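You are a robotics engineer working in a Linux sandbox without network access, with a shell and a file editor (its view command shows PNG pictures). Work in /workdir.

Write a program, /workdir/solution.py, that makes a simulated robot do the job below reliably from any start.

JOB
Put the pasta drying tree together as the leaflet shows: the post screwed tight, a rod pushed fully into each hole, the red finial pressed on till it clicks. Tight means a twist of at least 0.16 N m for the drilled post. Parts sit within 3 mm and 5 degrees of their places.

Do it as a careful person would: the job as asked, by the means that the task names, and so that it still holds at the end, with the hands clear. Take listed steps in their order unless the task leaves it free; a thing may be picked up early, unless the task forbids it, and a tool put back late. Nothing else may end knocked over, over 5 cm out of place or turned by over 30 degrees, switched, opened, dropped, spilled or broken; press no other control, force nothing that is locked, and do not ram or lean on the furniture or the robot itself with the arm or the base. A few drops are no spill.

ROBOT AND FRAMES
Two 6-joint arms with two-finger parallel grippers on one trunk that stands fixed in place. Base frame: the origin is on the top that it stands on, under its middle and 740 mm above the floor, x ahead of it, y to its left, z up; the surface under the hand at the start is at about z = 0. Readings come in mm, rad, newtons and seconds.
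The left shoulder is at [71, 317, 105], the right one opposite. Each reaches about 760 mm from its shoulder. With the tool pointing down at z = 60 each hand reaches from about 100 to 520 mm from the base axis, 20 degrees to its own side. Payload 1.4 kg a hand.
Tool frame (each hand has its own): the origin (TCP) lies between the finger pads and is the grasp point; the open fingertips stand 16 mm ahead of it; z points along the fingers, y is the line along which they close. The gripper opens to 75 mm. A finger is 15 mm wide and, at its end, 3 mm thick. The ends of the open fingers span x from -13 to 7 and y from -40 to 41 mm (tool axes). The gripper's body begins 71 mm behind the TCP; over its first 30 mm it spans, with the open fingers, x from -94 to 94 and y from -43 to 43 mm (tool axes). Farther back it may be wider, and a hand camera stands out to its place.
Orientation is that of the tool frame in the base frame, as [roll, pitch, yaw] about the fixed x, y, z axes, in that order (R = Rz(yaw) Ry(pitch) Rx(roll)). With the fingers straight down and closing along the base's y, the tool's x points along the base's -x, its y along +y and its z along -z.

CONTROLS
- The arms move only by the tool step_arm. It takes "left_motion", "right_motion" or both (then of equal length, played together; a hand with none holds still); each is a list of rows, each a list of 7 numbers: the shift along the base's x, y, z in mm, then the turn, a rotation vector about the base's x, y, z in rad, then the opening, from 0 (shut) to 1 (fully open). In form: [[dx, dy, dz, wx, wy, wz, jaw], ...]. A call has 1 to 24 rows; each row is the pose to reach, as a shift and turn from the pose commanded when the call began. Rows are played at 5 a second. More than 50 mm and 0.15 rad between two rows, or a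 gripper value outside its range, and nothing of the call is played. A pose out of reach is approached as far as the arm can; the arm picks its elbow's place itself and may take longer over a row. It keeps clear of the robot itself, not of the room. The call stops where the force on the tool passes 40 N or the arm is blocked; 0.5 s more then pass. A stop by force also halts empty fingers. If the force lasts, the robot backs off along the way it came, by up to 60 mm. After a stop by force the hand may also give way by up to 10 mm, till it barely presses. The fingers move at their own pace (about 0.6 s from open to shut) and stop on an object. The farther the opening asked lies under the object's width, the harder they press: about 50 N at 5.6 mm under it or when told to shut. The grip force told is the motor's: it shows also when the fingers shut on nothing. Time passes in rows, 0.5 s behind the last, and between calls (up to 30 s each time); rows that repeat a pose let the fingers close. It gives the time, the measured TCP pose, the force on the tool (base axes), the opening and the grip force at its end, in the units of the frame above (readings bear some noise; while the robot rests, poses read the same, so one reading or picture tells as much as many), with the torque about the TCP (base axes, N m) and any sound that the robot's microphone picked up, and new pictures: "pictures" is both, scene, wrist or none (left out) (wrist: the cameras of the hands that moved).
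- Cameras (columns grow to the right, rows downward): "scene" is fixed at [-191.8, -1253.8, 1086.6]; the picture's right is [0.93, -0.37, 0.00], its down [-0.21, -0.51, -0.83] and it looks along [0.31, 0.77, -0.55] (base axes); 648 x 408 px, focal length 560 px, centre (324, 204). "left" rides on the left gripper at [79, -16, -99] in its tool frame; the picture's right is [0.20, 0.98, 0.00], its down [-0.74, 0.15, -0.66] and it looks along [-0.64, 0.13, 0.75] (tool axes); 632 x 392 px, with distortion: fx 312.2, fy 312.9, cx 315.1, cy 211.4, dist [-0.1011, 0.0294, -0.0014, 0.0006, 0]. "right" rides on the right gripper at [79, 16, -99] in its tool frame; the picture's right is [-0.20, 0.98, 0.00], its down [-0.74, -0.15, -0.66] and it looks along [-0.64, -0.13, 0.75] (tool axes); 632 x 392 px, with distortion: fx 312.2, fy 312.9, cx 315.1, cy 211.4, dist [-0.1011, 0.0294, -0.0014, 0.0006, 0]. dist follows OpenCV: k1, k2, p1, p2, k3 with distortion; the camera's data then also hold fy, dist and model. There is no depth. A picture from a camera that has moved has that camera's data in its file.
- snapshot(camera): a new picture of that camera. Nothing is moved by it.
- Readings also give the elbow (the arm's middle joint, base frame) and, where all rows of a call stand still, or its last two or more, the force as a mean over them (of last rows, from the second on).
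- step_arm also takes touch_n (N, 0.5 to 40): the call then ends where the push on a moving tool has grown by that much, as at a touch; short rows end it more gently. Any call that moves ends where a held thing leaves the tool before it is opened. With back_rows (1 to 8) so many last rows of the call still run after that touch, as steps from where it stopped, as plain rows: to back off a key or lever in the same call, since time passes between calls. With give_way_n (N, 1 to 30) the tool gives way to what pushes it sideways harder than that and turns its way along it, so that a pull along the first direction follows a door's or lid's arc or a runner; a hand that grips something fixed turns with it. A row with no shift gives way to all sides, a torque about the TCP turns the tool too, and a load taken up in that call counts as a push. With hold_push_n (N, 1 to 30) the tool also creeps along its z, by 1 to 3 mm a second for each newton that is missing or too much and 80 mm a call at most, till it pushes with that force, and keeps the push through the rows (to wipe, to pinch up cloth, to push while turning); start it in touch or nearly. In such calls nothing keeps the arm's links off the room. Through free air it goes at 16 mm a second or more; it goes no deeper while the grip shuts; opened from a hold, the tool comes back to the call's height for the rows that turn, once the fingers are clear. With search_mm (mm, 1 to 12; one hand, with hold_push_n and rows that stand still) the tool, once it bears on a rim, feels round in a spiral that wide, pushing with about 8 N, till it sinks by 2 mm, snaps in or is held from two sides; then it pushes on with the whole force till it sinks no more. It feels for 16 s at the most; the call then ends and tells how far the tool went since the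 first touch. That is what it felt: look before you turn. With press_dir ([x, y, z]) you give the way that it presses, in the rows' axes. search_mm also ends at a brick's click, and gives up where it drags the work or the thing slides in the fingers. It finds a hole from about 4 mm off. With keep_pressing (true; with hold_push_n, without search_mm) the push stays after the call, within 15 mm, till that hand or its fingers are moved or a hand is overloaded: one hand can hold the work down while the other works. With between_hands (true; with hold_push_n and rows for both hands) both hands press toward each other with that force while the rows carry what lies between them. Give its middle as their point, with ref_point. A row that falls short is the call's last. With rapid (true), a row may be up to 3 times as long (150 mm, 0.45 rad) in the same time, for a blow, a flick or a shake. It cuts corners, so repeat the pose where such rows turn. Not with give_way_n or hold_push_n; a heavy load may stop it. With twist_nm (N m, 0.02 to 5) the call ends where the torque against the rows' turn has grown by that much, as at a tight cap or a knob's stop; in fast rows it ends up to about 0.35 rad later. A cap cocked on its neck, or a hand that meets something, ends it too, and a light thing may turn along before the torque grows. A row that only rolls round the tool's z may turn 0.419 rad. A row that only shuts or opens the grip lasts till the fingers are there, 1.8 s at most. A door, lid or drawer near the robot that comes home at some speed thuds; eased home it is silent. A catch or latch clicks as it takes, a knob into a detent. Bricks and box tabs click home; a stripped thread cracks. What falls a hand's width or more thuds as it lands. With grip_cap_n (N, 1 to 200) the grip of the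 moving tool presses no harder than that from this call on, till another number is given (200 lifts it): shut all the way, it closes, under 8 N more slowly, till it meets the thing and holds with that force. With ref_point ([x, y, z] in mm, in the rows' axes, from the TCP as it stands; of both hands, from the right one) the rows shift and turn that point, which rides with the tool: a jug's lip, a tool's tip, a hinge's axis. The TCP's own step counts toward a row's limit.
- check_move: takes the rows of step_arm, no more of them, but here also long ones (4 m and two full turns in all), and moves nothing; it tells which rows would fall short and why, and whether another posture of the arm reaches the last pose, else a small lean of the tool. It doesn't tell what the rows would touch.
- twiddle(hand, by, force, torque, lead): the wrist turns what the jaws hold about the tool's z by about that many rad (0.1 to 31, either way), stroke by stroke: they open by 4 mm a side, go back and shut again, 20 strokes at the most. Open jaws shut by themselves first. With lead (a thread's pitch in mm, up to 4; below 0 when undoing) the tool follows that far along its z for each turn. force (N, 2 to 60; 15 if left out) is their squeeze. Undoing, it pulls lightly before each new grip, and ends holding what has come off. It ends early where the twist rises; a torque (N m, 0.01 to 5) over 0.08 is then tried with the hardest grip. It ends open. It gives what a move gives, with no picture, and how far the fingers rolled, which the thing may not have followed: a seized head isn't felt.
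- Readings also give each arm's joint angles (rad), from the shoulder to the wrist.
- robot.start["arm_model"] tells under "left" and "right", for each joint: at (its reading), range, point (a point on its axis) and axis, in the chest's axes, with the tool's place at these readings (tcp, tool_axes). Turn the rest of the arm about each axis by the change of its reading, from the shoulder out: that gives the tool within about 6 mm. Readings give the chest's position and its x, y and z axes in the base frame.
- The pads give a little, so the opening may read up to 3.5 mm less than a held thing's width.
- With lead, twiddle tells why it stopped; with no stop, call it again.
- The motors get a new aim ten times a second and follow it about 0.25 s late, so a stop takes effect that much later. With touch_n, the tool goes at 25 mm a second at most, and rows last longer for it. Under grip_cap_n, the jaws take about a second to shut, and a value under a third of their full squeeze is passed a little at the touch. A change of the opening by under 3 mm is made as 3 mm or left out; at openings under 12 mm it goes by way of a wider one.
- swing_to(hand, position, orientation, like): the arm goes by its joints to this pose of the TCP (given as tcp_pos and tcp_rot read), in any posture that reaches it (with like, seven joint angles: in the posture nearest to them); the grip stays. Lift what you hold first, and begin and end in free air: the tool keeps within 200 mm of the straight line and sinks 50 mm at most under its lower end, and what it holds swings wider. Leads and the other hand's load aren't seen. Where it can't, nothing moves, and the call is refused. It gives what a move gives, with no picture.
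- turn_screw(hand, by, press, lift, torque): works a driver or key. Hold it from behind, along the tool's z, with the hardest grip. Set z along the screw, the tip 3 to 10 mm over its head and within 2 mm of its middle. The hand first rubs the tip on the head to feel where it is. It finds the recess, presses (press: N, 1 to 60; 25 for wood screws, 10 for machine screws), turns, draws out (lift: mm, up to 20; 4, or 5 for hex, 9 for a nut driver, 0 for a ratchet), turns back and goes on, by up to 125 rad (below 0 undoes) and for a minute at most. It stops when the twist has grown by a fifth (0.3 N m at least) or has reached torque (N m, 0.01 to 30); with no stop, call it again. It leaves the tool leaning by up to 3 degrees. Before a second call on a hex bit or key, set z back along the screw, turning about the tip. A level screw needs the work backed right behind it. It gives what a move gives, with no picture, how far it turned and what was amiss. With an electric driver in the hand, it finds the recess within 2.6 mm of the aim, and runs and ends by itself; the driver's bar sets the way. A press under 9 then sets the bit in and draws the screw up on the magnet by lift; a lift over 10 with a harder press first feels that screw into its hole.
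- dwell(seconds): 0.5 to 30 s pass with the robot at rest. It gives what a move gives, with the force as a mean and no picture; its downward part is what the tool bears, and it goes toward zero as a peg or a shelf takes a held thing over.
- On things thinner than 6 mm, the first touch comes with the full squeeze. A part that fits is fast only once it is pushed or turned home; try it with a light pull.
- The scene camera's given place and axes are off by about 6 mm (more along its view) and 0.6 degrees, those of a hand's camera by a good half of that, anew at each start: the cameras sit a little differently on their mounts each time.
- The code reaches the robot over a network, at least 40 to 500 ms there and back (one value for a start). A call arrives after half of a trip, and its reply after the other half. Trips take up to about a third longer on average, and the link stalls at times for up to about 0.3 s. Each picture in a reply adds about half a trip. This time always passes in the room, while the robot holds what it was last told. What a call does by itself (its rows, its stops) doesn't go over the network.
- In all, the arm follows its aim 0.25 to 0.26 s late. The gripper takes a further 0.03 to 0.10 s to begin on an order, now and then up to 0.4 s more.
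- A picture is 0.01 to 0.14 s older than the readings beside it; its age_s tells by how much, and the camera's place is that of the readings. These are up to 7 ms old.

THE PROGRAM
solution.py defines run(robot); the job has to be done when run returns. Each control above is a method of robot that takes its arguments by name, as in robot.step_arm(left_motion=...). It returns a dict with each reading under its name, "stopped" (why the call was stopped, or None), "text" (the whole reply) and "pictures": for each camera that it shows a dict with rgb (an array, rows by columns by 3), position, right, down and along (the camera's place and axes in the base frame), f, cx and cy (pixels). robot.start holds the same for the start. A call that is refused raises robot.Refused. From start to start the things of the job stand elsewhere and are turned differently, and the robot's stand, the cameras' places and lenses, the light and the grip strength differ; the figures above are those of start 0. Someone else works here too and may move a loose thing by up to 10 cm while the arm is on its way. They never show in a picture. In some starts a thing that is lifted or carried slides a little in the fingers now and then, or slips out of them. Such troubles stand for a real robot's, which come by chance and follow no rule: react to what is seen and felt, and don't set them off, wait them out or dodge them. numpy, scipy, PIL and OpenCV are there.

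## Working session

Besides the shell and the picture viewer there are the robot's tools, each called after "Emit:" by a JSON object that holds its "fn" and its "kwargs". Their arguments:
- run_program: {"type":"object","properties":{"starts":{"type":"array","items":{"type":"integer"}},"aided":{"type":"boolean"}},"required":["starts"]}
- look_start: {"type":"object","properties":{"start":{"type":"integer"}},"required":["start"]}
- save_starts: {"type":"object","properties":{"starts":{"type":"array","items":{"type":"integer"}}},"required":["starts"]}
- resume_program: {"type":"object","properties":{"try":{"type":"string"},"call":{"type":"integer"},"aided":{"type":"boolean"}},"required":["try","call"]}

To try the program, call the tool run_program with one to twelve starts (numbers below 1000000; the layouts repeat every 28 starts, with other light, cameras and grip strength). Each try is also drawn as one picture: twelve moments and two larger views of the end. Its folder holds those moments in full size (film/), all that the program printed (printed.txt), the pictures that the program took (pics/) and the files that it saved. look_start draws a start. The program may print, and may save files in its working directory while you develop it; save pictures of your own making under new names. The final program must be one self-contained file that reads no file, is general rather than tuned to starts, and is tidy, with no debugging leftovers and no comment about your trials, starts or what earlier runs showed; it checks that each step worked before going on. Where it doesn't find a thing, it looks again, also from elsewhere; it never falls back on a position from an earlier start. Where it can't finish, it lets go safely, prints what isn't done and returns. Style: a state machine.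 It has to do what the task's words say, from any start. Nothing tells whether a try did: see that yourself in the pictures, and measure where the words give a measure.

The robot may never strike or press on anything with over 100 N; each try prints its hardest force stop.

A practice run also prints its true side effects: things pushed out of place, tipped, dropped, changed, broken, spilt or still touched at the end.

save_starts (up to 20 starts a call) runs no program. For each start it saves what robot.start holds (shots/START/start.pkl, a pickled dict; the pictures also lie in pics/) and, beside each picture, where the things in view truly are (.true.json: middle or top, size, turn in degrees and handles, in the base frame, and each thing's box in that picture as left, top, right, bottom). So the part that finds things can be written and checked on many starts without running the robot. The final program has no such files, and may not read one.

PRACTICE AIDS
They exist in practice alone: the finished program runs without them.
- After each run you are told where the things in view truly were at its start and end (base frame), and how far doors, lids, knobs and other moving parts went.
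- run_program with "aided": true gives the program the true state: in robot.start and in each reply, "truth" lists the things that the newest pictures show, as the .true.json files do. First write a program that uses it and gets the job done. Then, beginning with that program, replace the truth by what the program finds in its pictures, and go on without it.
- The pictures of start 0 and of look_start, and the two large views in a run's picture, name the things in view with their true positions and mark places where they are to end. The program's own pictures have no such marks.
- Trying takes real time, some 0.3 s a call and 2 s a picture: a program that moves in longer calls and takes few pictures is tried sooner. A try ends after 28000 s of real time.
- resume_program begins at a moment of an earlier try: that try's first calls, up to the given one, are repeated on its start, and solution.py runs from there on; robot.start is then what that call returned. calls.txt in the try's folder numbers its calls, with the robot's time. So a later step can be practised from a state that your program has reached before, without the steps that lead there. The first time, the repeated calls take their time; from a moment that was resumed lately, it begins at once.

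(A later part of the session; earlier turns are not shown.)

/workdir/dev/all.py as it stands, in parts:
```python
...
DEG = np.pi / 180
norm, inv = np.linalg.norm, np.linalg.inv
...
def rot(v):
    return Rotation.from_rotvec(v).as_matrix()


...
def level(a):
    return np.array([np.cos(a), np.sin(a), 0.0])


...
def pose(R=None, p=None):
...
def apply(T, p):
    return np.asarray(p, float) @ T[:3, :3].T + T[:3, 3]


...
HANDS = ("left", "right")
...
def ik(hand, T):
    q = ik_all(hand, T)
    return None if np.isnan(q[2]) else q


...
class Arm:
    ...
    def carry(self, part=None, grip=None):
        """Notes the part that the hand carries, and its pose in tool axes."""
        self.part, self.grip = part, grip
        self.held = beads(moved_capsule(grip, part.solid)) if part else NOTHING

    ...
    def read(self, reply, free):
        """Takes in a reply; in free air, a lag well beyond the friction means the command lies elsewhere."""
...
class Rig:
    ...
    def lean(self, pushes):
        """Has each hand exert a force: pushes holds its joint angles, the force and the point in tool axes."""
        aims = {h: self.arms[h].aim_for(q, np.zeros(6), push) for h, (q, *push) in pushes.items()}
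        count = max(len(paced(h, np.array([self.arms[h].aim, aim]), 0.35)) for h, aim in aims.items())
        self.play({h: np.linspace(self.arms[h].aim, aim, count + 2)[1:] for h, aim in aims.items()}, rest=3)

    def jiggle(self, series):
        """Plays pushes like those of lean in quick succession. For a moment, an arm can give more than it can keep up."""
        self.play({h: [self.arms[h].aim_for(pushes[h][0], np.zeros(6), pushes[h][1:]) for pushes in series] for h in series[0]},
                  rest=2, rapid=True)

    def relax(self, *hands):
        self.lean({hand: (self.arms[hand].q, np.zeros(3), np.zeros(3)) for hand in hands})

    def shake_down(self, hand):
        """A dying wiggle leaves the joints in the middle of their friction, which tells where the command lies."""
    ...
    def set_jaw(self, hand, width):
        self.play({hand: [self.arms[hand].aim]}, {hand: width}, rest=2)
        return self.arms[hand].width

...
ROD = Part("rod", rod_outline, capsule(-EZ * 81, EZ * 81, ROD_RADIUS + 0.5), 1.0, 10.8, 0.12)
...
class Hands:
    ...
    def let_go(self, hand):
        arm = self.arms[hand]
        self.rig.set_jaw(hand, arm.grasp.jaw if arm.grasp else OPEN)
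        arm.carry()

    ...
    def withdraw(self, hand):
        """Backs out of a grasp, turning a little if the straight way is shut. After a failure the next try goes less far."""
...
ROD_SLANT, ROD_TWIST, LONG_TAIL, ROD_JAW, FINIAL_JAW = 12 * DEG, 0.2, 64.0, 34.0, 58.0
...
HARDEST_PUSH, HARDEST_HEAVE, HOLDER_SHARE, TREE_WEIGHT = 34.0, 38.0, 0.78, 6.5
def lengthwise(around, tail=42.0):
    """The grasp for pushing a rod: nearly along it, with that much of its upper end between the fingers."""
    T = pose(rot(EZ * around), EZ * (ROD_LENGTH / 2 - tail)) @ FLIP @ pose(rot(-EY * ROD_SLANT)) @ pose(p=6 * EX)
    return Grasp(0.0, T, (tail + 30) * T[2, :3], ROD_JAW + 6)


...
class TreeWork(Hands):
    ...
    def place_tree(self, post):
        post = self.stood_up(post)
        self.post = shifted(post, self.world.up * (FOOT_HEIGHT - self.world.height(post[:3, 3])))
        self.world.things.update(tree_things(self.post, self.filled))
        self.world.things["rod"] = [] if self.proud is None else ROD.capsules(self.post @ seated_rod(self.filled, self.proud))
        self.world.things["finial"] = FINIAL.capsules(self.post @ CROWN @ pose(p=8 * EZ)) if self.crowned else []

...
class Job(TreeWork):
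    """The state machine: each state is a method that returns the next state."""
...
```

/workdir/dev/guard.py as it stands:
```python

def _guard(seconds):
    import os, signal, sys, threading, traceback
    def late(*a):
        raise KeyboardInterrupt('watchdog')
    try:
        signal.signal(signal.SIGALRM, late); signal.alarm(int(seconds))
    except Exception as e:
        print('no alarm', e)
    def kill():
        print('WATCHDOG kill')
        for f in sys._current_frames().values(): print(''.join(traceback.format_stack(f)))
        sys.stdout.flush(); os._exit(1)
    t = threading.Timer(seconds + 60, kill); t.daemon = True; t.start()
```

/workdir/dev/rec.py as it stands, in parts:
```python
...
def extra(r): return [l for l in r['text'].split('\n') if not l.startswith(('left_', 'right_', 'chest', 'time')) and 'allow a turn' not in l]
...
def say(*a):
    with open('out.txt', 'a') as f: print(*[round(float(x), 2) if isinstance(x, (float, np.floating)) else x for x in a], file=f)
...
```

```bash
cd /workdir && cat > dev/exp1.py <<'E'
exec(open('/workdir/dev/job.py').read()) if 0 else None
E
cat dev/job.py > dev/exp1.py; cat >> dev/exp1.py <<'E'

def rod_state(J, k=None):
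    k = J.filled if k is None else k
    T = J.rig.reply.get('truth', []); p = [t for t in T if t['name'] == 'drilled post']
    R = [t for t in T if t['name'] == 'beech rod' and abs(t['centre'][2] - 136 - 18 * k) < 9]
    if not p or not R: return '?'
    p, t = p[0], R[0]; d = np.array(t['centre'][:2]) - p['centre'][:2]; a = (p['yaw'] - 90 + 40 * k) * DEG
    al, lat = d @ level(a)[:2], d @ level(a + np.pi / 2)[:2]
    return 'p%4.1f l%4.1f z%2.0f y%2.0f r%3d' % (abs(al) - 74, lat * np.sign(al), t['centre'][2] - 136 - 18 * k, (t['yaw'] - p['yaw'] - 40 * k) % 180 - 90, t.get('tilt') or 0)
def probe(self):
    pusher, holder = self.arms[self.pusher], self.arms[self.holder]
    axes, out, tip, first = self.entry
    held, point = holder.q, apply(inv(holder.pose) @ pusher.pose, tip)
    axes, out = holder.pose[:3, :3].T @ axes, out @ holder.pose[:3, :3]
    D = [first]
    def pushes(push, twist=0.0):
        twisted, way = rot(out * twist) @ axes, holder.pose[:3, :3] @ out
        q = ik(self.pusher, holder.pose @ pose(twisted, point - out * (D[0] - first) - twisted @ tip))
        return {self.pusher: (q, -way * push, tip), self.holder: (held, way * push * HOLDER_SHARE, point)}
    def tell(tag):
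        D[0] = first + (point - apply(inv(holder.pose) @ pusher.pose, tip)) @ out; r = self.rig.reply; way = holder.pose[:3, :3] @ out
        F = lambda h: np.array(r.get(h + '_mean force', r[h + '_force'])) @ way
        say('  ', tag, rod_state(self), 'd %.1f F %.1f %.1f' % (D[0], F(self.pusher), F(self.holder)), extra(r))
    def jig(f, tw=ROD_TWIST, mid=0):
        self.rig.jiggle([pushes(f, mid + s * tw) for s in (0, 0, 1, 1, -1, -1, 1, 1, -1, -1, 0)]); tell('jig %d' % f)
    def drop(tag):
        self.rig.set_jaw(self.pusher, 24); tell('open ' + tag); self.rig.set_jaw(self.pusher, 0); tell('shut')
    say('y axis', pusher.pose[:3, 1]); pusher.carry(); tell('begin')
    for i in range(9):
        jig(min(2 + 2 * i, 14))
        if D[0] > 31: break
    jig(14); self.rig.lean(pushes(0)); drop('home')
    for tw in (0.2, -0.2):
        self.rig.lean(pushes(3, tw)); drop('twist %.1f' % tw)
    self.rig.lean(pushes(0))
    for i in range(7):
        jig(-2 - 2 * i)
        if D[0] < 22: break
    self.rig.lean(pushes(0)); drop('half')
    for i in range(9):
        jig(min(4 + 2 * i, 14))
        if D[0] > 31: break
    jig(20)
    self.proud, self.needed, pusher.grasp = 0.0, 14, lengthwise(0, LONG_TAIL)
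    self.rig.relax(*HANDS); self.let_go(self.pusher); tell('let go'); self.withdraw(self.pusher); self.let_go(self.holder); tell('gone')
    self.filled, self.proud = self.filled + 1, None; self.place_tree(self.post)
    return self.turn_tree
probe.__name__ = 'push_rod'; Job.push_rod = probe
STOP = lambda J: J.filled > 2
E
python3 build.py dev/exp1.py runs/041_start50/cp_285_start_rod.frz 1500 V=1; python3 dev/names.py
```

```text
unknown self attrs []
```

Emit:
{"fn": "resume_program", "kwargs": {"try": "041_start50", "call": 285, "aided": true}}

```text
start 50: the program ran to its end; ended at 831 s after 122 calls; force stops 0; side effects: none; picture: runs/042_start50/film.png
truly, at the start (base frame, mm): pasta tree foot middle [336.0, -71.0, 20.0], turned -97.0 degrees; beech rod middle [366.0, 218.0, 24.0], turned 3.0 degrees; beech rod middle [364.0, 263.0, 24.0], turned 3.0 degrees; beech rod middle [362.0, 308.0, 24.0], turned 3.0 degrees; beech rod middle [359.0, 353.0, 24.0], turned 3.0 degrees; beech rod middle [492.0, 405.0, 14.0], turned 79.0 degrees; beech rod middle [333.0, -293.0, 24.0], turned -1.0 degrees; beech rod middle [332.0, -338.0, 24.0], turned -1.0 degrees; beech rod middle [332.0, -383.0, 24.0], turned -1.0 degrees; beech rod middle [331.0, -428.0, 24.0], turned -1.0 degrees; drilled post middle [377.0, -228.0, 35.0], turned -91.0 degrees; red finial middle [519.0, 287.0, 26.0], turned -174.0 degrees; left rod board middle [401.0, 320.0, 12.0], turned -87.0 degrees; right rod board middle [372.0, -323.0, 18.0], turned -91.0 degrees; pasta tree leaflet middle [677.0, -378.0, 133.0], turned -89.0 degrees; t-shirt leaflet middle [279.0, -395.0, -123.0], turned -90.0 degrees
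truly, at the end (base frame, mm): pasta tree foot middle [335.0, -107.0, 20.0], turned 86.0 degrees; beech rod middle [366.0, 218.0, 24.0], turned 3.0 degrees; beech rod middle [364.0, 263.0, 24.0], turned 3.0 degrees; beech rod middle [362.0, 308.0, 24.0], turned 3.0 degrees; beech rod middle [359.0, 353.0, 24.0], turned 3.0 degrees; beech rod middle [492.0, 405.0, 14.0], turned 79.0 degrees; beech rod middle [405.0, -82.0, 134.0], turned -161.0 degrees; beech rod middle [373.0, -43.0, 154.0], turned -121.0 degrees; beech rod middle [323.0, -34.0, 170.0], turned -81.0 degrees; beech rod middle [331.0, -430.0, 24.0], turned 0.0 degrees; drilled post middle [335.0, -107.0, 168.0], turned 111.0 degrees; red finial middle [519.0, 287.0, 26.0], turned -174.0 degrees; right rod board middle [372.0, -324.0, 18.0], turned -90.0 degrees; left rod board middle [401.0, 320.0, 12.0], turned -87.0 degrees; yellow t-shirt middle [598.0, -1.0, 32.0], its own corners (two of the hem, then the upper outer ends) [[519.0, -5.0, 1.0], [591.0, 3.0, 1.0], [647.0, -99.0, 1.0], [543.0, 76.0, 1.0]], the middle of its top edge [682.0, -23.0, 5.0], 21% lying open; pasta tree leaflet middle [677.0, -378.0, 133.0], turned -89.0 degrees
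```

```bash
cd /workdir; grep -av "fit " runs/042_start50/out.txt | cut -c1-200
```

```text
  off 291 [-2.2 -0.2  0.9] depth -5.73
  off 294 [-1.3 -0.2 -0.4] depth -3.95
  off 296 [0.1 0.  0.5] depth 3.67
> start_rod 296 t564 r57
y axis [-0.3 -0.  -1. ]
   begin p27.3 l-0.8 z 0 y 0 r  3 d 4.0 F 7.0 -1.9 []
   jig 2 p27.3 l-2.6 z-1 y-1 r  2 d 4.7 F 3.1 -2.2 []
   jig 4 p27.3 l-2.6 z-1 y-1 r  2 d 5.0 F 4.2 -4.5 []
   jig 6 p24.3 l-2.3 z-1 y-1 r  2 d 7.9 F 2.8 -4.6 []
   jig 8 p20.3 l-1.9 z-1 y-1 r  2 d 11.7 F 3.3 -4.5 []
   jig 10 p14.2 l-2.2 z 0 y-1 r  2 d 18.0 F 3.6 -7.7 []
   jig 12 p 7.3 l-1.5 z 0 y-1 r  2 d 24.9 F 4.5 -6.6 []
   jig 14 p 0.2 l-1.8 z 0 y-1 r  2 d 32.1 F 6.4 -8.8 []
   jig 14 p 0.2 l-1.8 z 0 y-1 r  2 d 32.2 F 12.4 -10.2 []
   open home p 0.2 l-1.8 z 0 y-1 r  2 d 32.7 F 0.8 -0.5 []
   shut p 0.3 l-0.8 z-1 y-1 r  2 d 32.2 F 0.4 -0.8 []
   open twist 0.2 p 0.3 l-0.8 z-1 y-1 r 13 d 33.6 F 2.0 -1.6 []
   shut p 0.3 l-0.8 z-1 y-1 r 13 d 34.4 F 2.1 -1.8 []
   open twist -0.2 p 0.3 l-0.8 z 0 y-1 r  8 d 35.5 F 2.3 -1.4 []
   shut p 0.3 l-0.8 z 1 y-1 r  8 d 36.7 F 2.3 -2.0 []
   jig -2 p 0.2 l-1.8 z 0 y-1 r  2 d 36.8 F 0.6 0.7 []
   jig -4 p 0.3 l-0.8 z-1 y-1 r  2 d 36.1 F -2.5 1.1 []
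   jig -6 p 2.3 l-1.0 z 0 y-1 r  2 d 34.2 F -2.1 4.5 []
   jig -8 p 5.3 l-1.3 z 0 y-1 r  2 d 31.4 F -2.8 5.7 []
   jig -10 p10.3 l-1.8 z 0 y-1 r  2 d 27.3 F -3.6 5.8 []
   jig -12 p15.3 l-1.3 z 0 y-1 r  2 d 22.0 F -3.1 8.1 []
   jig -14 p22.4 l-1.1 z 0 y-1 r  2 d 13.7 F -4.2 8.2 []
   open half p22.3 l-2.1 z 0 y-1 r  3 d 14.0 F 1.0 -0.7 []
   shut p22.3 l-2.1 z 0 y-1 r  3 d 13.3 F 1.7 -0.7 []
   jig 4 p19.1 l-3.8 z 0 y-3 r  2 d 16.7 F 3.0 -3.9 []
   jig 6 p16.2 l-2.4 z-1 y-2 r  2 d 20.2 F 2.9 -5.9 []
   jig 8 p11.3 l-1.9 z-1 y-2 r  1 d 25.1 F 2.7 -5.8 []
   jig 10 p 5.2 l-2.3 z 0 y-2 r  1 d 31.1 F 4.3 -7.9 []
   jig 20 p 0.2 l-3.1 z 0 y-2 r  2 d 36.4 F 13.6 -13.5 []
   let go p 0.2 l-3.1 z 0 y-2 r  2 d 36.1 F 1.4 0.5 []
   gone p 0.2 l-3.1 z 0 y-2 r  2 d -56.1 F -2.1 -0.1 []
> push_rod 333 t661 r398
> turn_tree 343 t680 r431
> fetch_rod 348 t691 r445
> pass_rod 358 t709 r480
> pass_rod 358 t709 r480
> hold_post 364 t725 r511
  off 370 [ 1.4  0.3 -0.2] depth -4.37
  off 372 [0.2 0.  0.4] depth 4.02
> start_rod 372 t740 r566
y axis [-0.3 -0.1 -1. ]
   begin p28.0 l 0.6 z-1 y 0 r  4 d 4.0 F 4.9 -1.5 []
   jig 2 p27.6 l-1.4 z-1 y-1 r  3 d 2.9 F 0.7 -2.8 []
   jig 4 p27.4 l-2.4 z-1 y-1 r  3 d 3.4 F 2.2 -4.8 []
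   jig 6 p25.4 l-2.0 z-1 y-2 r  2 d 5.6 F 2.1 -4.8 []
   jig 8 p21.3 l-2.2 z-1 y-1 r  3 d 9.0 F 1.7 -6.4 []
   jig 10 p17.4 l-1.5 z 0 y-1 r  2 d 12.5 F 4.7 -6.5 []
   jig 12 p13.3 l-1.7 z 0 y-1 r  3 d 17.7 F 3.7 -7.7 []
   jig 14 p 6.2 l-1.3 z 0 y-2 r  2 d 24.2 F 4.1 -7.5 []
   jig 14 p 0.1 l-1.2 z 0 y-1 r  2 d 30.5 F 5.5 -7.8 []
   jig 14 p-0.1 l-2.1 z 0 y-1 r  2 d 30.8 F 10.9 -10.4 []
   jig 14 p-0.1 l-2.1 z 0 y-1 r  3 d 30.9 F 12.6 -10.6 []
   open home p-0.1 l-2.1 z-2 y-1 r  4 d 29.5 F 0.4 1.0 []
   shut p 0.1 l-1.2 z-1 y-1 r  4 d 29.7 F 0.5 0.4 []
   open twist 0.2 p 0.3 l-0.2 z-2 y 0 r 12 d 31.0 F 0.8 -3.2 []
   shut p 0.1 l-1.2 z-1 y-1 r 12 d 31.1 F 0.4 -3.3 []
   open twist -0.2 p 0.3 l-0.2 z-2 y 0 r 11 d 31.7 F 2.2 -3.0 []
   shut p 0.3 l-0.2 z 0 y 0 r  9 d 32.2 F 1.6 -3.2 []
   jig -2 p 1.3 l-0.4 z-1 y 0 r  1 d 31.8 F -0.8 1.0 []
   jig -4 p 2.3 l-0.6 z 0 y 0 r  1 d 29.6 F -0.5 3.8 []
   jig -6 p 6.4 l 1.1 z-1 y 1 r  1 d 25.5 F -0.6 2.2 []
   jig -8 p12.5 l 1.0 z-1 y 1 r  1 d 20.8 F -0.6 4.5 []
   open half p11.3 l-1.3 z-4 y-1 r  7 d 21.0 F 0.7 0.0 []
   shut p11.1 l-2.3 z-1 y-2 r  8 d 21.0 F 0.6 0.1 []
   jig 4 p 8.2 l-1.7 z-1 y-2 r  7 d 23.5 F -0.6 -3.9 []
   jig 6 p 5.0 l-2.1 z-1 y-2 r  7 d 27.5 F -0.0 -4.2 []
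   jig 8 p-0.1 l-2.1 z-1 y-1 r  7 d 31.8 F 0.8 -4.5 []
   jig 20 p 0.1 l 0.1 z-1 y 0 r  6 d 32.1 F 16.9 -14.6 []
   let go p-0.1 l-2.1 z-2 y-2 r  7 d 30.6 F 1.0 0.4 []
   gone p-0.1 l-2.1 z-2 y-2 r  7 d -62.9 F -2.3 0.4 []
> push_rod 407 t830 r889
```

```bash
cd /workdir && python3 - <<'E'
s=open('dev/exp1.py').read()
a=s.index("    say('y axis'");b=s.index("probe.__name__")
open('dev/exp_base.py','w').write(s[:a])
open('dev/exp2.py','w').write(s[:a]+'''    def peek():
        self.rig.set_jaw(self.pusher, 17); say('      PEEK', rod_state(self)); self.rig.set_jaw(self.pusher, 0)
    grip = pusher.grip; pusher.carry(); tell('begin'); CYCLE.append(1); n = 0
    for f in (8, 11, 14, 14, 14, 17, 17):
        jig(f)
        if D[0] > 9 and not n: n = 1; self.rig.lean(pushes(0)); peek()
        if D[0] > 29: break
    self.rig.lean(pushes(0)); peek()
    jig(17); jig(17); self.rig.relax(*HANDS); peek()
    for i in range(7):
        jig(-16 if D[0] > 20 else -10)
        if D[0] < 0: break
    D[0] = -12; self.rig.lean(pushes(0)); tell('out')
    pusher.carry(ROD, grip); self.withdraw(self.pusher); self.rig.shake_down(self.pusher)
    return self.start_rod
CYCLE = []
probe.__name__ = 'push_rod'; Job.push_rod = probe
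STOP = lambda J: len(CYCLE) >= 7
''')
E
python3 build.py dev/exp2.py runs/041_start50/cp_285_start_rod.frz 2400 V=1; python3 dev/names.py
```

```text
unknown self attrs []
```

Emit:
{"fn": "resume_program", "kwargs": {"try": "041_start50", "call": 285, "aided": true}}

```text
start 50: the program ran to its end; ended at 1569 s after 476 calls; force stops 0; side effects: pt post is still touched; pt arm is still touched; picture: runs/043_start50/film.png
truly, at the start (base frame, mm): pasta tree foot middle [336.0, -71.0, 20.0], turned -97.0 degrees; beech rod middle [366.0, 218.0, 24.0], turned 3.0 degrees; beech rod middle [364.0, 263.0, 24.0], turned 3.0 degrees; beech rod middle [362.0, 308.0, 24.0], turned 3.0 degrees; beech rod middle [359.0, 353.0, 24.0], turned 3.0 degrees; beech rod middle [492.0, 405.0, 14.0], turned 79.0 degrees; beech rod middle [333.0, -293.0, 24.0], turned -1.0 degrees; beech rod middle [332.0, -338.0, 24.0], turned -1.0 degrees; beech rod middle [332.0, -383.0, 24.0], turned -1.0 degrees; beech rod middle [331.0, -428.0, 24.0], turned -1.0 degrees; drilled post middle [377.0, -228.0, 35.0], turned -91.0 degrees; red finial middle [519.0, 287.0, 26.0], turned -174.0 degrees; left rod board middle [401.0, 320.0, 12.0], turned -87.0 degrees; right rod board middle [372.0, -323.0, 18.0], turned -91.0 degrees; pasta tree leaflet middle [677.0, -378.0, 133.0], turned -89.0 degrees; t-shirt leaflet middle [279.0, -395.0, -123.0], turned -90.0 degrees
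truly, at the end (base frame, mm): pasta tree foot middle [334.0, -113.0, 21.0], turned 114.0 degrees; beech rod middle [315.0, 31.0, 151.0], turned 93.0 degrees; beech rod middle [364.0, 264.0, 24.0], turned 3.0 degrees; beech rod middle [362.0, 309.0, 24.0], turned 3.0 degrees; beech rod middle [359.0, 354.0, 24.0], turned 3.0 degrees; beech rod middle [492.0, 406.0, 14.0], turned 79.0 degrees; beech rod middle [383.0, -59.0, 136.0], turned -130.0 degrees; beech rod middle [229.0, 137.0, 6.0], turned 17.0 degrees; beech rod middle [335.0, -413.0, 24.0], turned 1.0 degrees; beech rod middle [335.0, -458.0, 24.0], turned 0.0 degrees; drilled post middle [336.0, -117.0, 169.0], turned 140.0 degrees; red finial middle [519.0, 288.0, 26.0], turned -174.0 degrees; right rod board middle [375.0, -353.0, 18.0], turned -89.0 degrees; left rod board middle [401.0, 320.0, 12.0], turned -87.0 degrees; yellow t-shirt middle [598.0, -1.0, 32.0], its own corners (two of the hem, then the upper outer ends) [[519.0, -5.0, 1.0], [591.0, 3.0, 1.0], [647.0, -99.0, 1.0], [543.0, 76.0, 1.0]], the middle of its top edge [682.0, -23.0, 5.0], 21% lying open; pasta tree leaflet middle [677.0, -378.0, 133.0], turned -89.0 degrees
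Trouble: the next hole isn't seen.
Trouble: the rod doesn't find its seat.
Trouble: the rod doesn't find its seat.
Trouble: the rod has turned in the fingers.
Trouble: the rod isn't where it was.
Trouble: the right hand missed the rod.
```

```bash
cd /workdir; grep -av "fit " runs/043_start50/out.txt | sed 's/ \[\]$//' | cut -c1-200
```

```text
  off 291 [0.6 0.1 2.8] depth -4.39
  off 295 [-0.3 -0.   3.1] depth -2.88
  off 298 [-0.7 -0.1 -0.7] depth -3.16
  off 300 [-0.2 -0.   0.5] depth 5.42
> start_rod 300 t571 r70
   begin p26.4 l-1.5 z 0 y-1 r  3 d 4.0 F 1.9 -1.4
   jig 8 p13.2 l-3.7 z-1 y-3 r  2 d 17.3 F -0.4 -2.7
      PEEK p12.2 l-3.5 z-3 y-2 r 35
   jig 11 p 3.4 l-2.8 z 0 y-2 r 33 d 26.3 F 0.1 -4.3
   jig 14 p 0.4 l-2.4 z 0 y-2 r 33 d 29.7 F 10.1 -7.3
      PEEK p 0.4 l-2.4 z-2 y-2 r 34
   jig 17 p-0.3 l-0.3 z 0 y-1 r 37 d 31.0 F 14.1 -11.5
   jig 17 p-0.5 l-1.2 z 0 y-1 r 43 d 32.0 F 15.6 -12.2
      PEEK p 0.5 l-2.7 z-2 y-3 r 57
   jig -16 p29.5 l11.4 z-2 y 7 r 60 d 3.5 F -0.4 5.5
   jig -10 p37.7 l-11.9 z-8 y 0 r 61 d -5.0 F -0.8 3.6
   out p37.7 l-8.9 z-5 y-2 r 61 d -6.1 F -1.9 -3.9
> push_rod 319 t615 r203
  off 324 [-1.6 -0.2 -2.2] depth -4.97
  off 328 [2.1 0.2 3.6] depth -4.64
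  off 332 [-0.8 -0.1 -0.1] depth -4.24
  off 334 [-0.   0.   1.4] depth 1.6
  off 336 [-0.8 -0.1 -0.3] depth 3.25
> start_rod 336 t642 r282
   begin p28.2 l 1.7 z-1 y 0 r 60 d 4.0 F 4.6 -3.7
   jig 8 p27.2 l 0.7 z-1 y 0 r 59 d 5.2 F 5.3 -6.1
   jig 11 p23.1 l-0.1 z-1 y 0 r 58 d 9.3 F 4.5 -7.7
      PEEK p23.1 l-0.1 z-1 y 0 r 58
   jig 14 p13.1 l-2.1 z-1 y-2 r 59 d 19.2 F 5.0 -7.8
   jig 14 p 3.1 l-1.4 z 0 y-1 r 58 d 28.5 F 4.1 -7.5
   jig 14 p-0.9 l-1.1 z 0 y 0 r 58 d 32.4 F 7.0 -8.0
      PEEK p 0.1 l-1.2 z 0 y 0 r 58
   jig 17 p-0.8 l-0.1 z-1 y 0 r 58 d 32.5 F 13.8 -12.1
   jig 17 p 0.2 l-0.2 z-1 y 0 r 58 d 32.5 F 14.1 -12.2
      PEEK p 0.2 l-0.2 z-1 y 0 r 58
   jig -16 p15.2 l 2.9 z 0 y 2 r 59 d 17.6 F -4.3 10.1
   jig -10 p21.0 l-0.3 z 1 y 0 r 60 d 11.7 F -3.0 5.3
   jig -10 p27.0 l-0.5 z 0 y 0 r 59 d 5.5 F -3.0 5.1
   jig -10 p35.9 l-4.8 z-4 y 1 r 60 d -4.4 F -0.4 4.7
   out p42.1 l-0.1 z-4 y 0 r 61 d -9.3 F -2.9 0.7
> push_rod 359 t699 r452
  off 363 [1.3 0.1 1.6] depth -4.76
  off 367 [1.3 0.1 0.3] depth -3.38
  off 369 [-0.4 -0.   0.1] depth 4.23
> start_rod 369 t712 r488
   begin p28.1 l 2.4 z-1 y 0 r 60 d 4.0 F 3.2 0.3
   jig 8 p18.1 l-2.4 z-1 y-2 r 58 d 14.3 F -0.6 -3.1
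      PEEK p18.7 l-7.5 z-3 y-6 r154
   jig 11 p11.8 l-6.0 z-4 y-4 r169 d 20.5 F 3.2 -4.6
   jig 14 p 6.9 l-3.2 z-2 y-3 r166 d 25.4 F 7.0 -5.3
   jig 14 p 1.0 l-2.6 z-2 y-2 r165 d 31.2 F 5.5 -5.1
      PEEK p 1.0 l-2.6 z-2 y-2 r166
   jig 17 p-0.0 l-1.3 z-1 y-1 r166 d 33.1 F 10.9 -7.9
   jig 17 p 0.0 l-2.0 z-1 y-1 r165 d 33.5 F 14.1 -9.6
      PEEK p 0.0 l-2.0 z-2 y-2 r168
   jig -16 ? d 0.2 F -0.9 6.9
   jig -10 p46.6 l-13.5 z-8 y 0 r174 d -13.0 F 0.3 1.9
   out p42.0 l-9.9 z-7 y-2 r174 d -8.8 F -0.3 -3.5
> push_rod 389 t761 r609
  TROUBLE 391 the next hole isn't seen [('start_rod', 2407), ('enter', 1810), ('measure', 2401)]
> start_rod 391 t762 r614
> recover 396 t772 r628
> find_tree 402 t791 r658
> turn_tree 412 t818 r696
> pass_rod 412 t818 r696
> hold_post 416 t824 r703
  off 422 [-1.5 -0.2  2.9] depth -4.46
  off 426 [ 1.5  0.2 -0.6] depth -6.25
  off 428 [ 2.7  0.3 -0.8] depth -5.13
  off 430 [ 3.   0.3 -0.8] depth -5.04
  off 432 [ 2.9  0.3 -0.7] depth -5.06
  off 439 [-0.7 -0.1  1.7] depth -4.17
  off 443 [ 5.6  0.6 -1.7] depth -2.11
  off 447 [-8.6 -0.9  2.9] depth -6.13
  off 451 [-0.5 -0.1 -6.5] depth -6.75
  off 454 [-4.1 -0.4  1.4] depth -5.92
  off 458 [-2.7 -0.3  1.2] depth -3.15
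  TROUBLE 458 the rod doesn't find its seat [('start_rod', 2407), ('enter', 1829)]
> start_rod 458 t898 r883
> recover 464 t909 r903
> find_tree 470 t927 r930
> turn_tree 470 t927 r931
> pass_rod 470 t927 r931
> hold_post 474 t940 r945
  off 480 [-1.3 -0.1  3.2] depth -7.5
  off 484 [-3.3 -0.2 -0.7] depth -3.77
  off 488 [-1.6 -0.1  0.5] depth -3.53
  off 490 [-0.2 -0.   0.1] depth -2.88
  off 492 [ 2.9  0.2 -1. ] depth -2.14
  off 494 [ 3.3  0.2 -0.8] depth -1.95
  off 500 [21.1  1.3 -3.4] depth -9.81
  off 503 [-20.4  -1.7   6.1] depth -6.08
  off 507 [-2.1 -0.2 -2.7] depth -4.58
  off 511 [2.3 0.2 1.8] depth -4.98
  off 515 [ 1.7  0.1 -1.7] depth -5.27
  TROUBLE 515 the rod doesn't find its seat [('start_rod', 2407), ('enter', 1829)]
> start_rod 515 t1015 r1105
> recover 521 t1027 r1121
> find_tree 527 t1046 r1151
> turn_tree 527 t1046 r1152
> pass_rod 527 t1046 r1152
> hold_post 531 t1058 r1166
  off 537 [-1.3 -0.1 -0. ] depth -3.28
  off 539 [-1.  -0.1 -0.2] depth -2.5
  off 541 [0.5 0.  0. ] depth -2.22
  off 543 [0.8 0.  0.1] depth -2.14
  off 550 [-25.4  -1.8   4.5] depth -6.79
  TROUBLE 554 the rod has turned in the fingers [('start_rod', 2407), ('enter', 1814), ('offset', 1805), ('measure', 2396), ('rod_grip', 2384)]
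> start_rod 554 t1098 r1266
> recover 565 t1125 r1301
> find_tree 571 t1142 r1319
> turn_tree 571 t1142 r1319
  TROUBLE 573 the rod isn't where it was [('fetch_rod', 2334), ('pick', 1726)]
> fetch_rod 573 t1151 r1325
> recover 575 t1156 r1328
> find_tree 581 t1170 r1346
> turn_tree 591 t1196 r1375
  TROUBLE 595 the right hand missed the rod [('fetch_rod', 2334), ('pick', 1727), ('g', 2837), ('close_on', 1671)]
> fetch_rod 595 t1206 r1384
> recover 600 t1216 r1393
> find_tree 605 t1226 r1406
> turn_tree 605 t1226 r1407
> fetch_rod 610 t1242 r1422
> turn_tree 610 t1242 r1422
> pass_rod 619 t1258 r1446
> pass_rod 629 t1279 r1474
> pass_rod 629 t1279 r1474
> hold_post 633 t1286 r1485
  off 638 [1.1 0.1 1.8] depth -2.42
  off 642 [-1.9 -0.2 -0.5] depth -7.28
  off 644 [0.3 0.  1.2] depth -3.9
  off 646 [1.3 0.1 0.3] depth 3.54
> start_rod 646 t1308 r1546
   begin p28.1 l-2.9 z 1 y-1 r 83 d 4.0 F 7.5 -2.4
   jig 8 p28.2 l-1.9 z 0 y 0 r 83 d 4.1 F 4.8 -4.3
   jig 11 p22.2 l-1.4 z 0 y-1 r 84 d 9.2 F 3.5 -8.6
      PEEK p22.2 l-1.4 z 0 y-1 r 83
   jig 14 p13.3 l-2.1 z 0 y-2 r 84 d 18.2 F 3.5 -7.7
   jig 14 p 4.3 l-1.2 z 0 y-1 r 84 d 26.8 F 3.4 -6.2
   jig 14 p-0.6 l 0.3 z 1 y 0 r 84 d 31.8 F 7.2 -7.2
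      PEEK p-0.6 l 0.3 z 1 y 0 r 83
   jig 17 p-0.6 l 0.3 z 1 y 0 r 82 d 32.2 F 12.8 -10.8
   jig 17 p 0.4 l 0.2 z 1 y 0 r 82 d 32.3 F 14.3 -11.3
      PEEK p 0.4 l 0.2 z 1 y 0 r 82
   jig -16 p10.4 l 3.1 z 1 y 2 r 81 d 21.6 F -5.9 7.6
   jig -16 p23.2 l 1.9 z 3 y 2 r 81 d 9.6 F -3.4 7.7
   jig -10 p28.2 l 0.7 z 3 y 1 r 80 d 4.1 F -4.3 5.4
   jig -10 p36.8 l-6.8 z-1 y 2 r 80 d -5.1 F -2.0 5.4
   out p43.2 l-0.1 z 3 y 1 r 80 d -12.6 F -2.4 0.9
> push_rod 669 t1366 r1704
  off 674 [-2.9 -0.3 -0.7] depth -12.04
  off 676 [0.5 0.  0.4] depth -3.65
  off 678 [0.8 0.1 0.7] depth 2.14
> start_rod 678 t1378 r1738
   begin p28.3 l 2.7 z 2 y 2 r 80 d 4.0 F 7.1 0.3
   jig 8 p27.2 l 1.7 z 2 y 1 r 82 d 6.2 F 6.3 -4.5
   jig 11 p20.2 l-0.6 z 2 y 0 r 82 d 12.8 F 3.6 -4.9
      PEEK p20.3 l 0.4 z 1 y 1 r 81
   jig 14 p11.3 l-0.4 z 1 y 0 r 82 d 21.7 F 3.4 -6.2
   jig 14 p 2.4 l 1.3 z 0 y 1 r 82 d 30.2 F 3.3 -5.9
      PEEK p 3.4 l 1.3 z 1 y 1 r 82
   jig 17 p 0.5 l 1.2 z 1 y 1 r 82 d 33.1 F 10.0 -9.5
   jig 17 p 0.4 l 0.2 z 2 y 1 r 81 d 33.2 F 13.7 -10.8
      PEEK p 0.4 l 0.2 z 1 y 1 r 81
   jig -16 p13.3 l 3.4 z 3 y 3 r 80 d 20.1 F -6.8 10.8
   jig -16 p26.1 l 3.3 z 5 y 2 r 79 d 7.6 F -4.5 9.5
   jig -10 p33.0 l-1.9 z-1 y 1 r 77 d 0.3 F -1.8 4.8
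   jig -10 p41.0 l-0.0 z-2 y 1 r 77 d -8.0 F -1.0 3.8
   out p41.2 l 3.0 z 2 y-2 r 77 d -8.1 F -2.7 -1.3
> push_rod 700 t1432 r1911
  off 706 [-0.6 -0.1 -0.1] depth -4.2
  off 708 [ 1.1  0.1 -0.5] depth 5.85
> start_rod 708 t1444 r1956
   begin p29.3 l 5.4 z 2 y 2 r 78 d 4.0 F 2.0 -0.6
   jig 8 p25.2 l 1.8 z 1 y 1 r 80 d 7.4 F 3.7 -5.9
   jig 11 p17.3 l 3.2 z 0 y 2 r 80 d 14.7 F 3.6 -6.1
      PEEK p17.3 l 3.2 z 0 y 2 r 80
   jig 14 p 9.3 l 1.2 z 0 y 1 r 80 d 23.1 F 3.9 -6.5
   jig 14 p 0.3 l 1.8 z 0 y 1 r 81 d 32.2 F 5.0 -6.9
      PEEK p 0.4 l 2.8 z 1 y 2 r 80
   jig 17 p 0.4 l 1.5 z 1 y 1 r 80 d 32.8 F 11.7 -11.2
   jig 17 p 0.3 l 1.8 z 1 y 1 r 80 d 33.2 F 15.5 -12.4
      PEEK p 0.3 l 1.8 z 1 y 1 r 80
   jig -16 p13.2 l 4.0 z 2 y 3 r 80 d 20.9 F -5.7 9.4
   jig -16 p25.1 l 3.3 z 3 y 3 r 80 d 8.5 F -4.0 8.6
   jig -10 p33.0 l-1.9 z-1 y 2 r 78 d 1.0 F -1.3 4.3
   jig -10 p41.0 l-2.0 z-2 y 2 r 78 d -7.1 F -1.9 4.4
   out p41.1 l 7.0 z 2 y-1 r 78 d -9.0 F -2.1 -1.1
> push_rod 730 t1499 r2152
  off 736 [2.4 0.2 0.2] depth -5.87
  off 740 [ 0.  -0.   1.5] depth -4.63
  off 742 [-1.7 -0.2  1.6] depth 5.36
> start_rod 742 t1518 r2222
   begin p31.2 l12.2 z 4 y 4 r 80 d 4.0 F 2.4 -0.9
   jig 8 p30.2 l12.2 z 4 y 4 r 81 d 3.6 F 6.8 -6.1
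   jig 11 p30.2 l12.2 z 4 y 4 r 81 d 3.4 F 9.3 -6.1
   jig 14 p31.2 l12.2 z 4 y 4 r 81 d 3.6 F 12.9 -9.9
   jig 14 p31.2 l12.2 z 4 y 4 r 81 d 3.9 F 13.9 -11.4
   jig 14 p31.2 l12.2 z 4 y 3 r 81 d 3.8 F 12.9 -10.7
   jig 17 p30.2 l12.2 z 4 y 3 r 81 d 3.9 F 16.0 -12.8
   jig 17 p31.2 l11.2 z 3 y 4 r 81 d 3.6 F 15.4 -13.1
      PEEK p32.2 l 9.1 z-3 y 4 r 77
   jig 17 p30.4 l10.4 z 3 y 2 r 80 d 5.2 F 14.4 -13.6
   jig 17 p30.4 l10.4 z 3 y 3 r 80 d 5.3 F 15.9 -13.9
      PEEK p31.4 l10.3 z-3 y 2 r 78
   jig -10 p43.0 l 8.0 z-4 y 8 r 78 d -5.4 F -1.6 5.3
   out p47.0 l16.0 z-1 y 3 r 77 d -10.6 F -0.8 0.4
> push_rod 761 t1568 r2394
```

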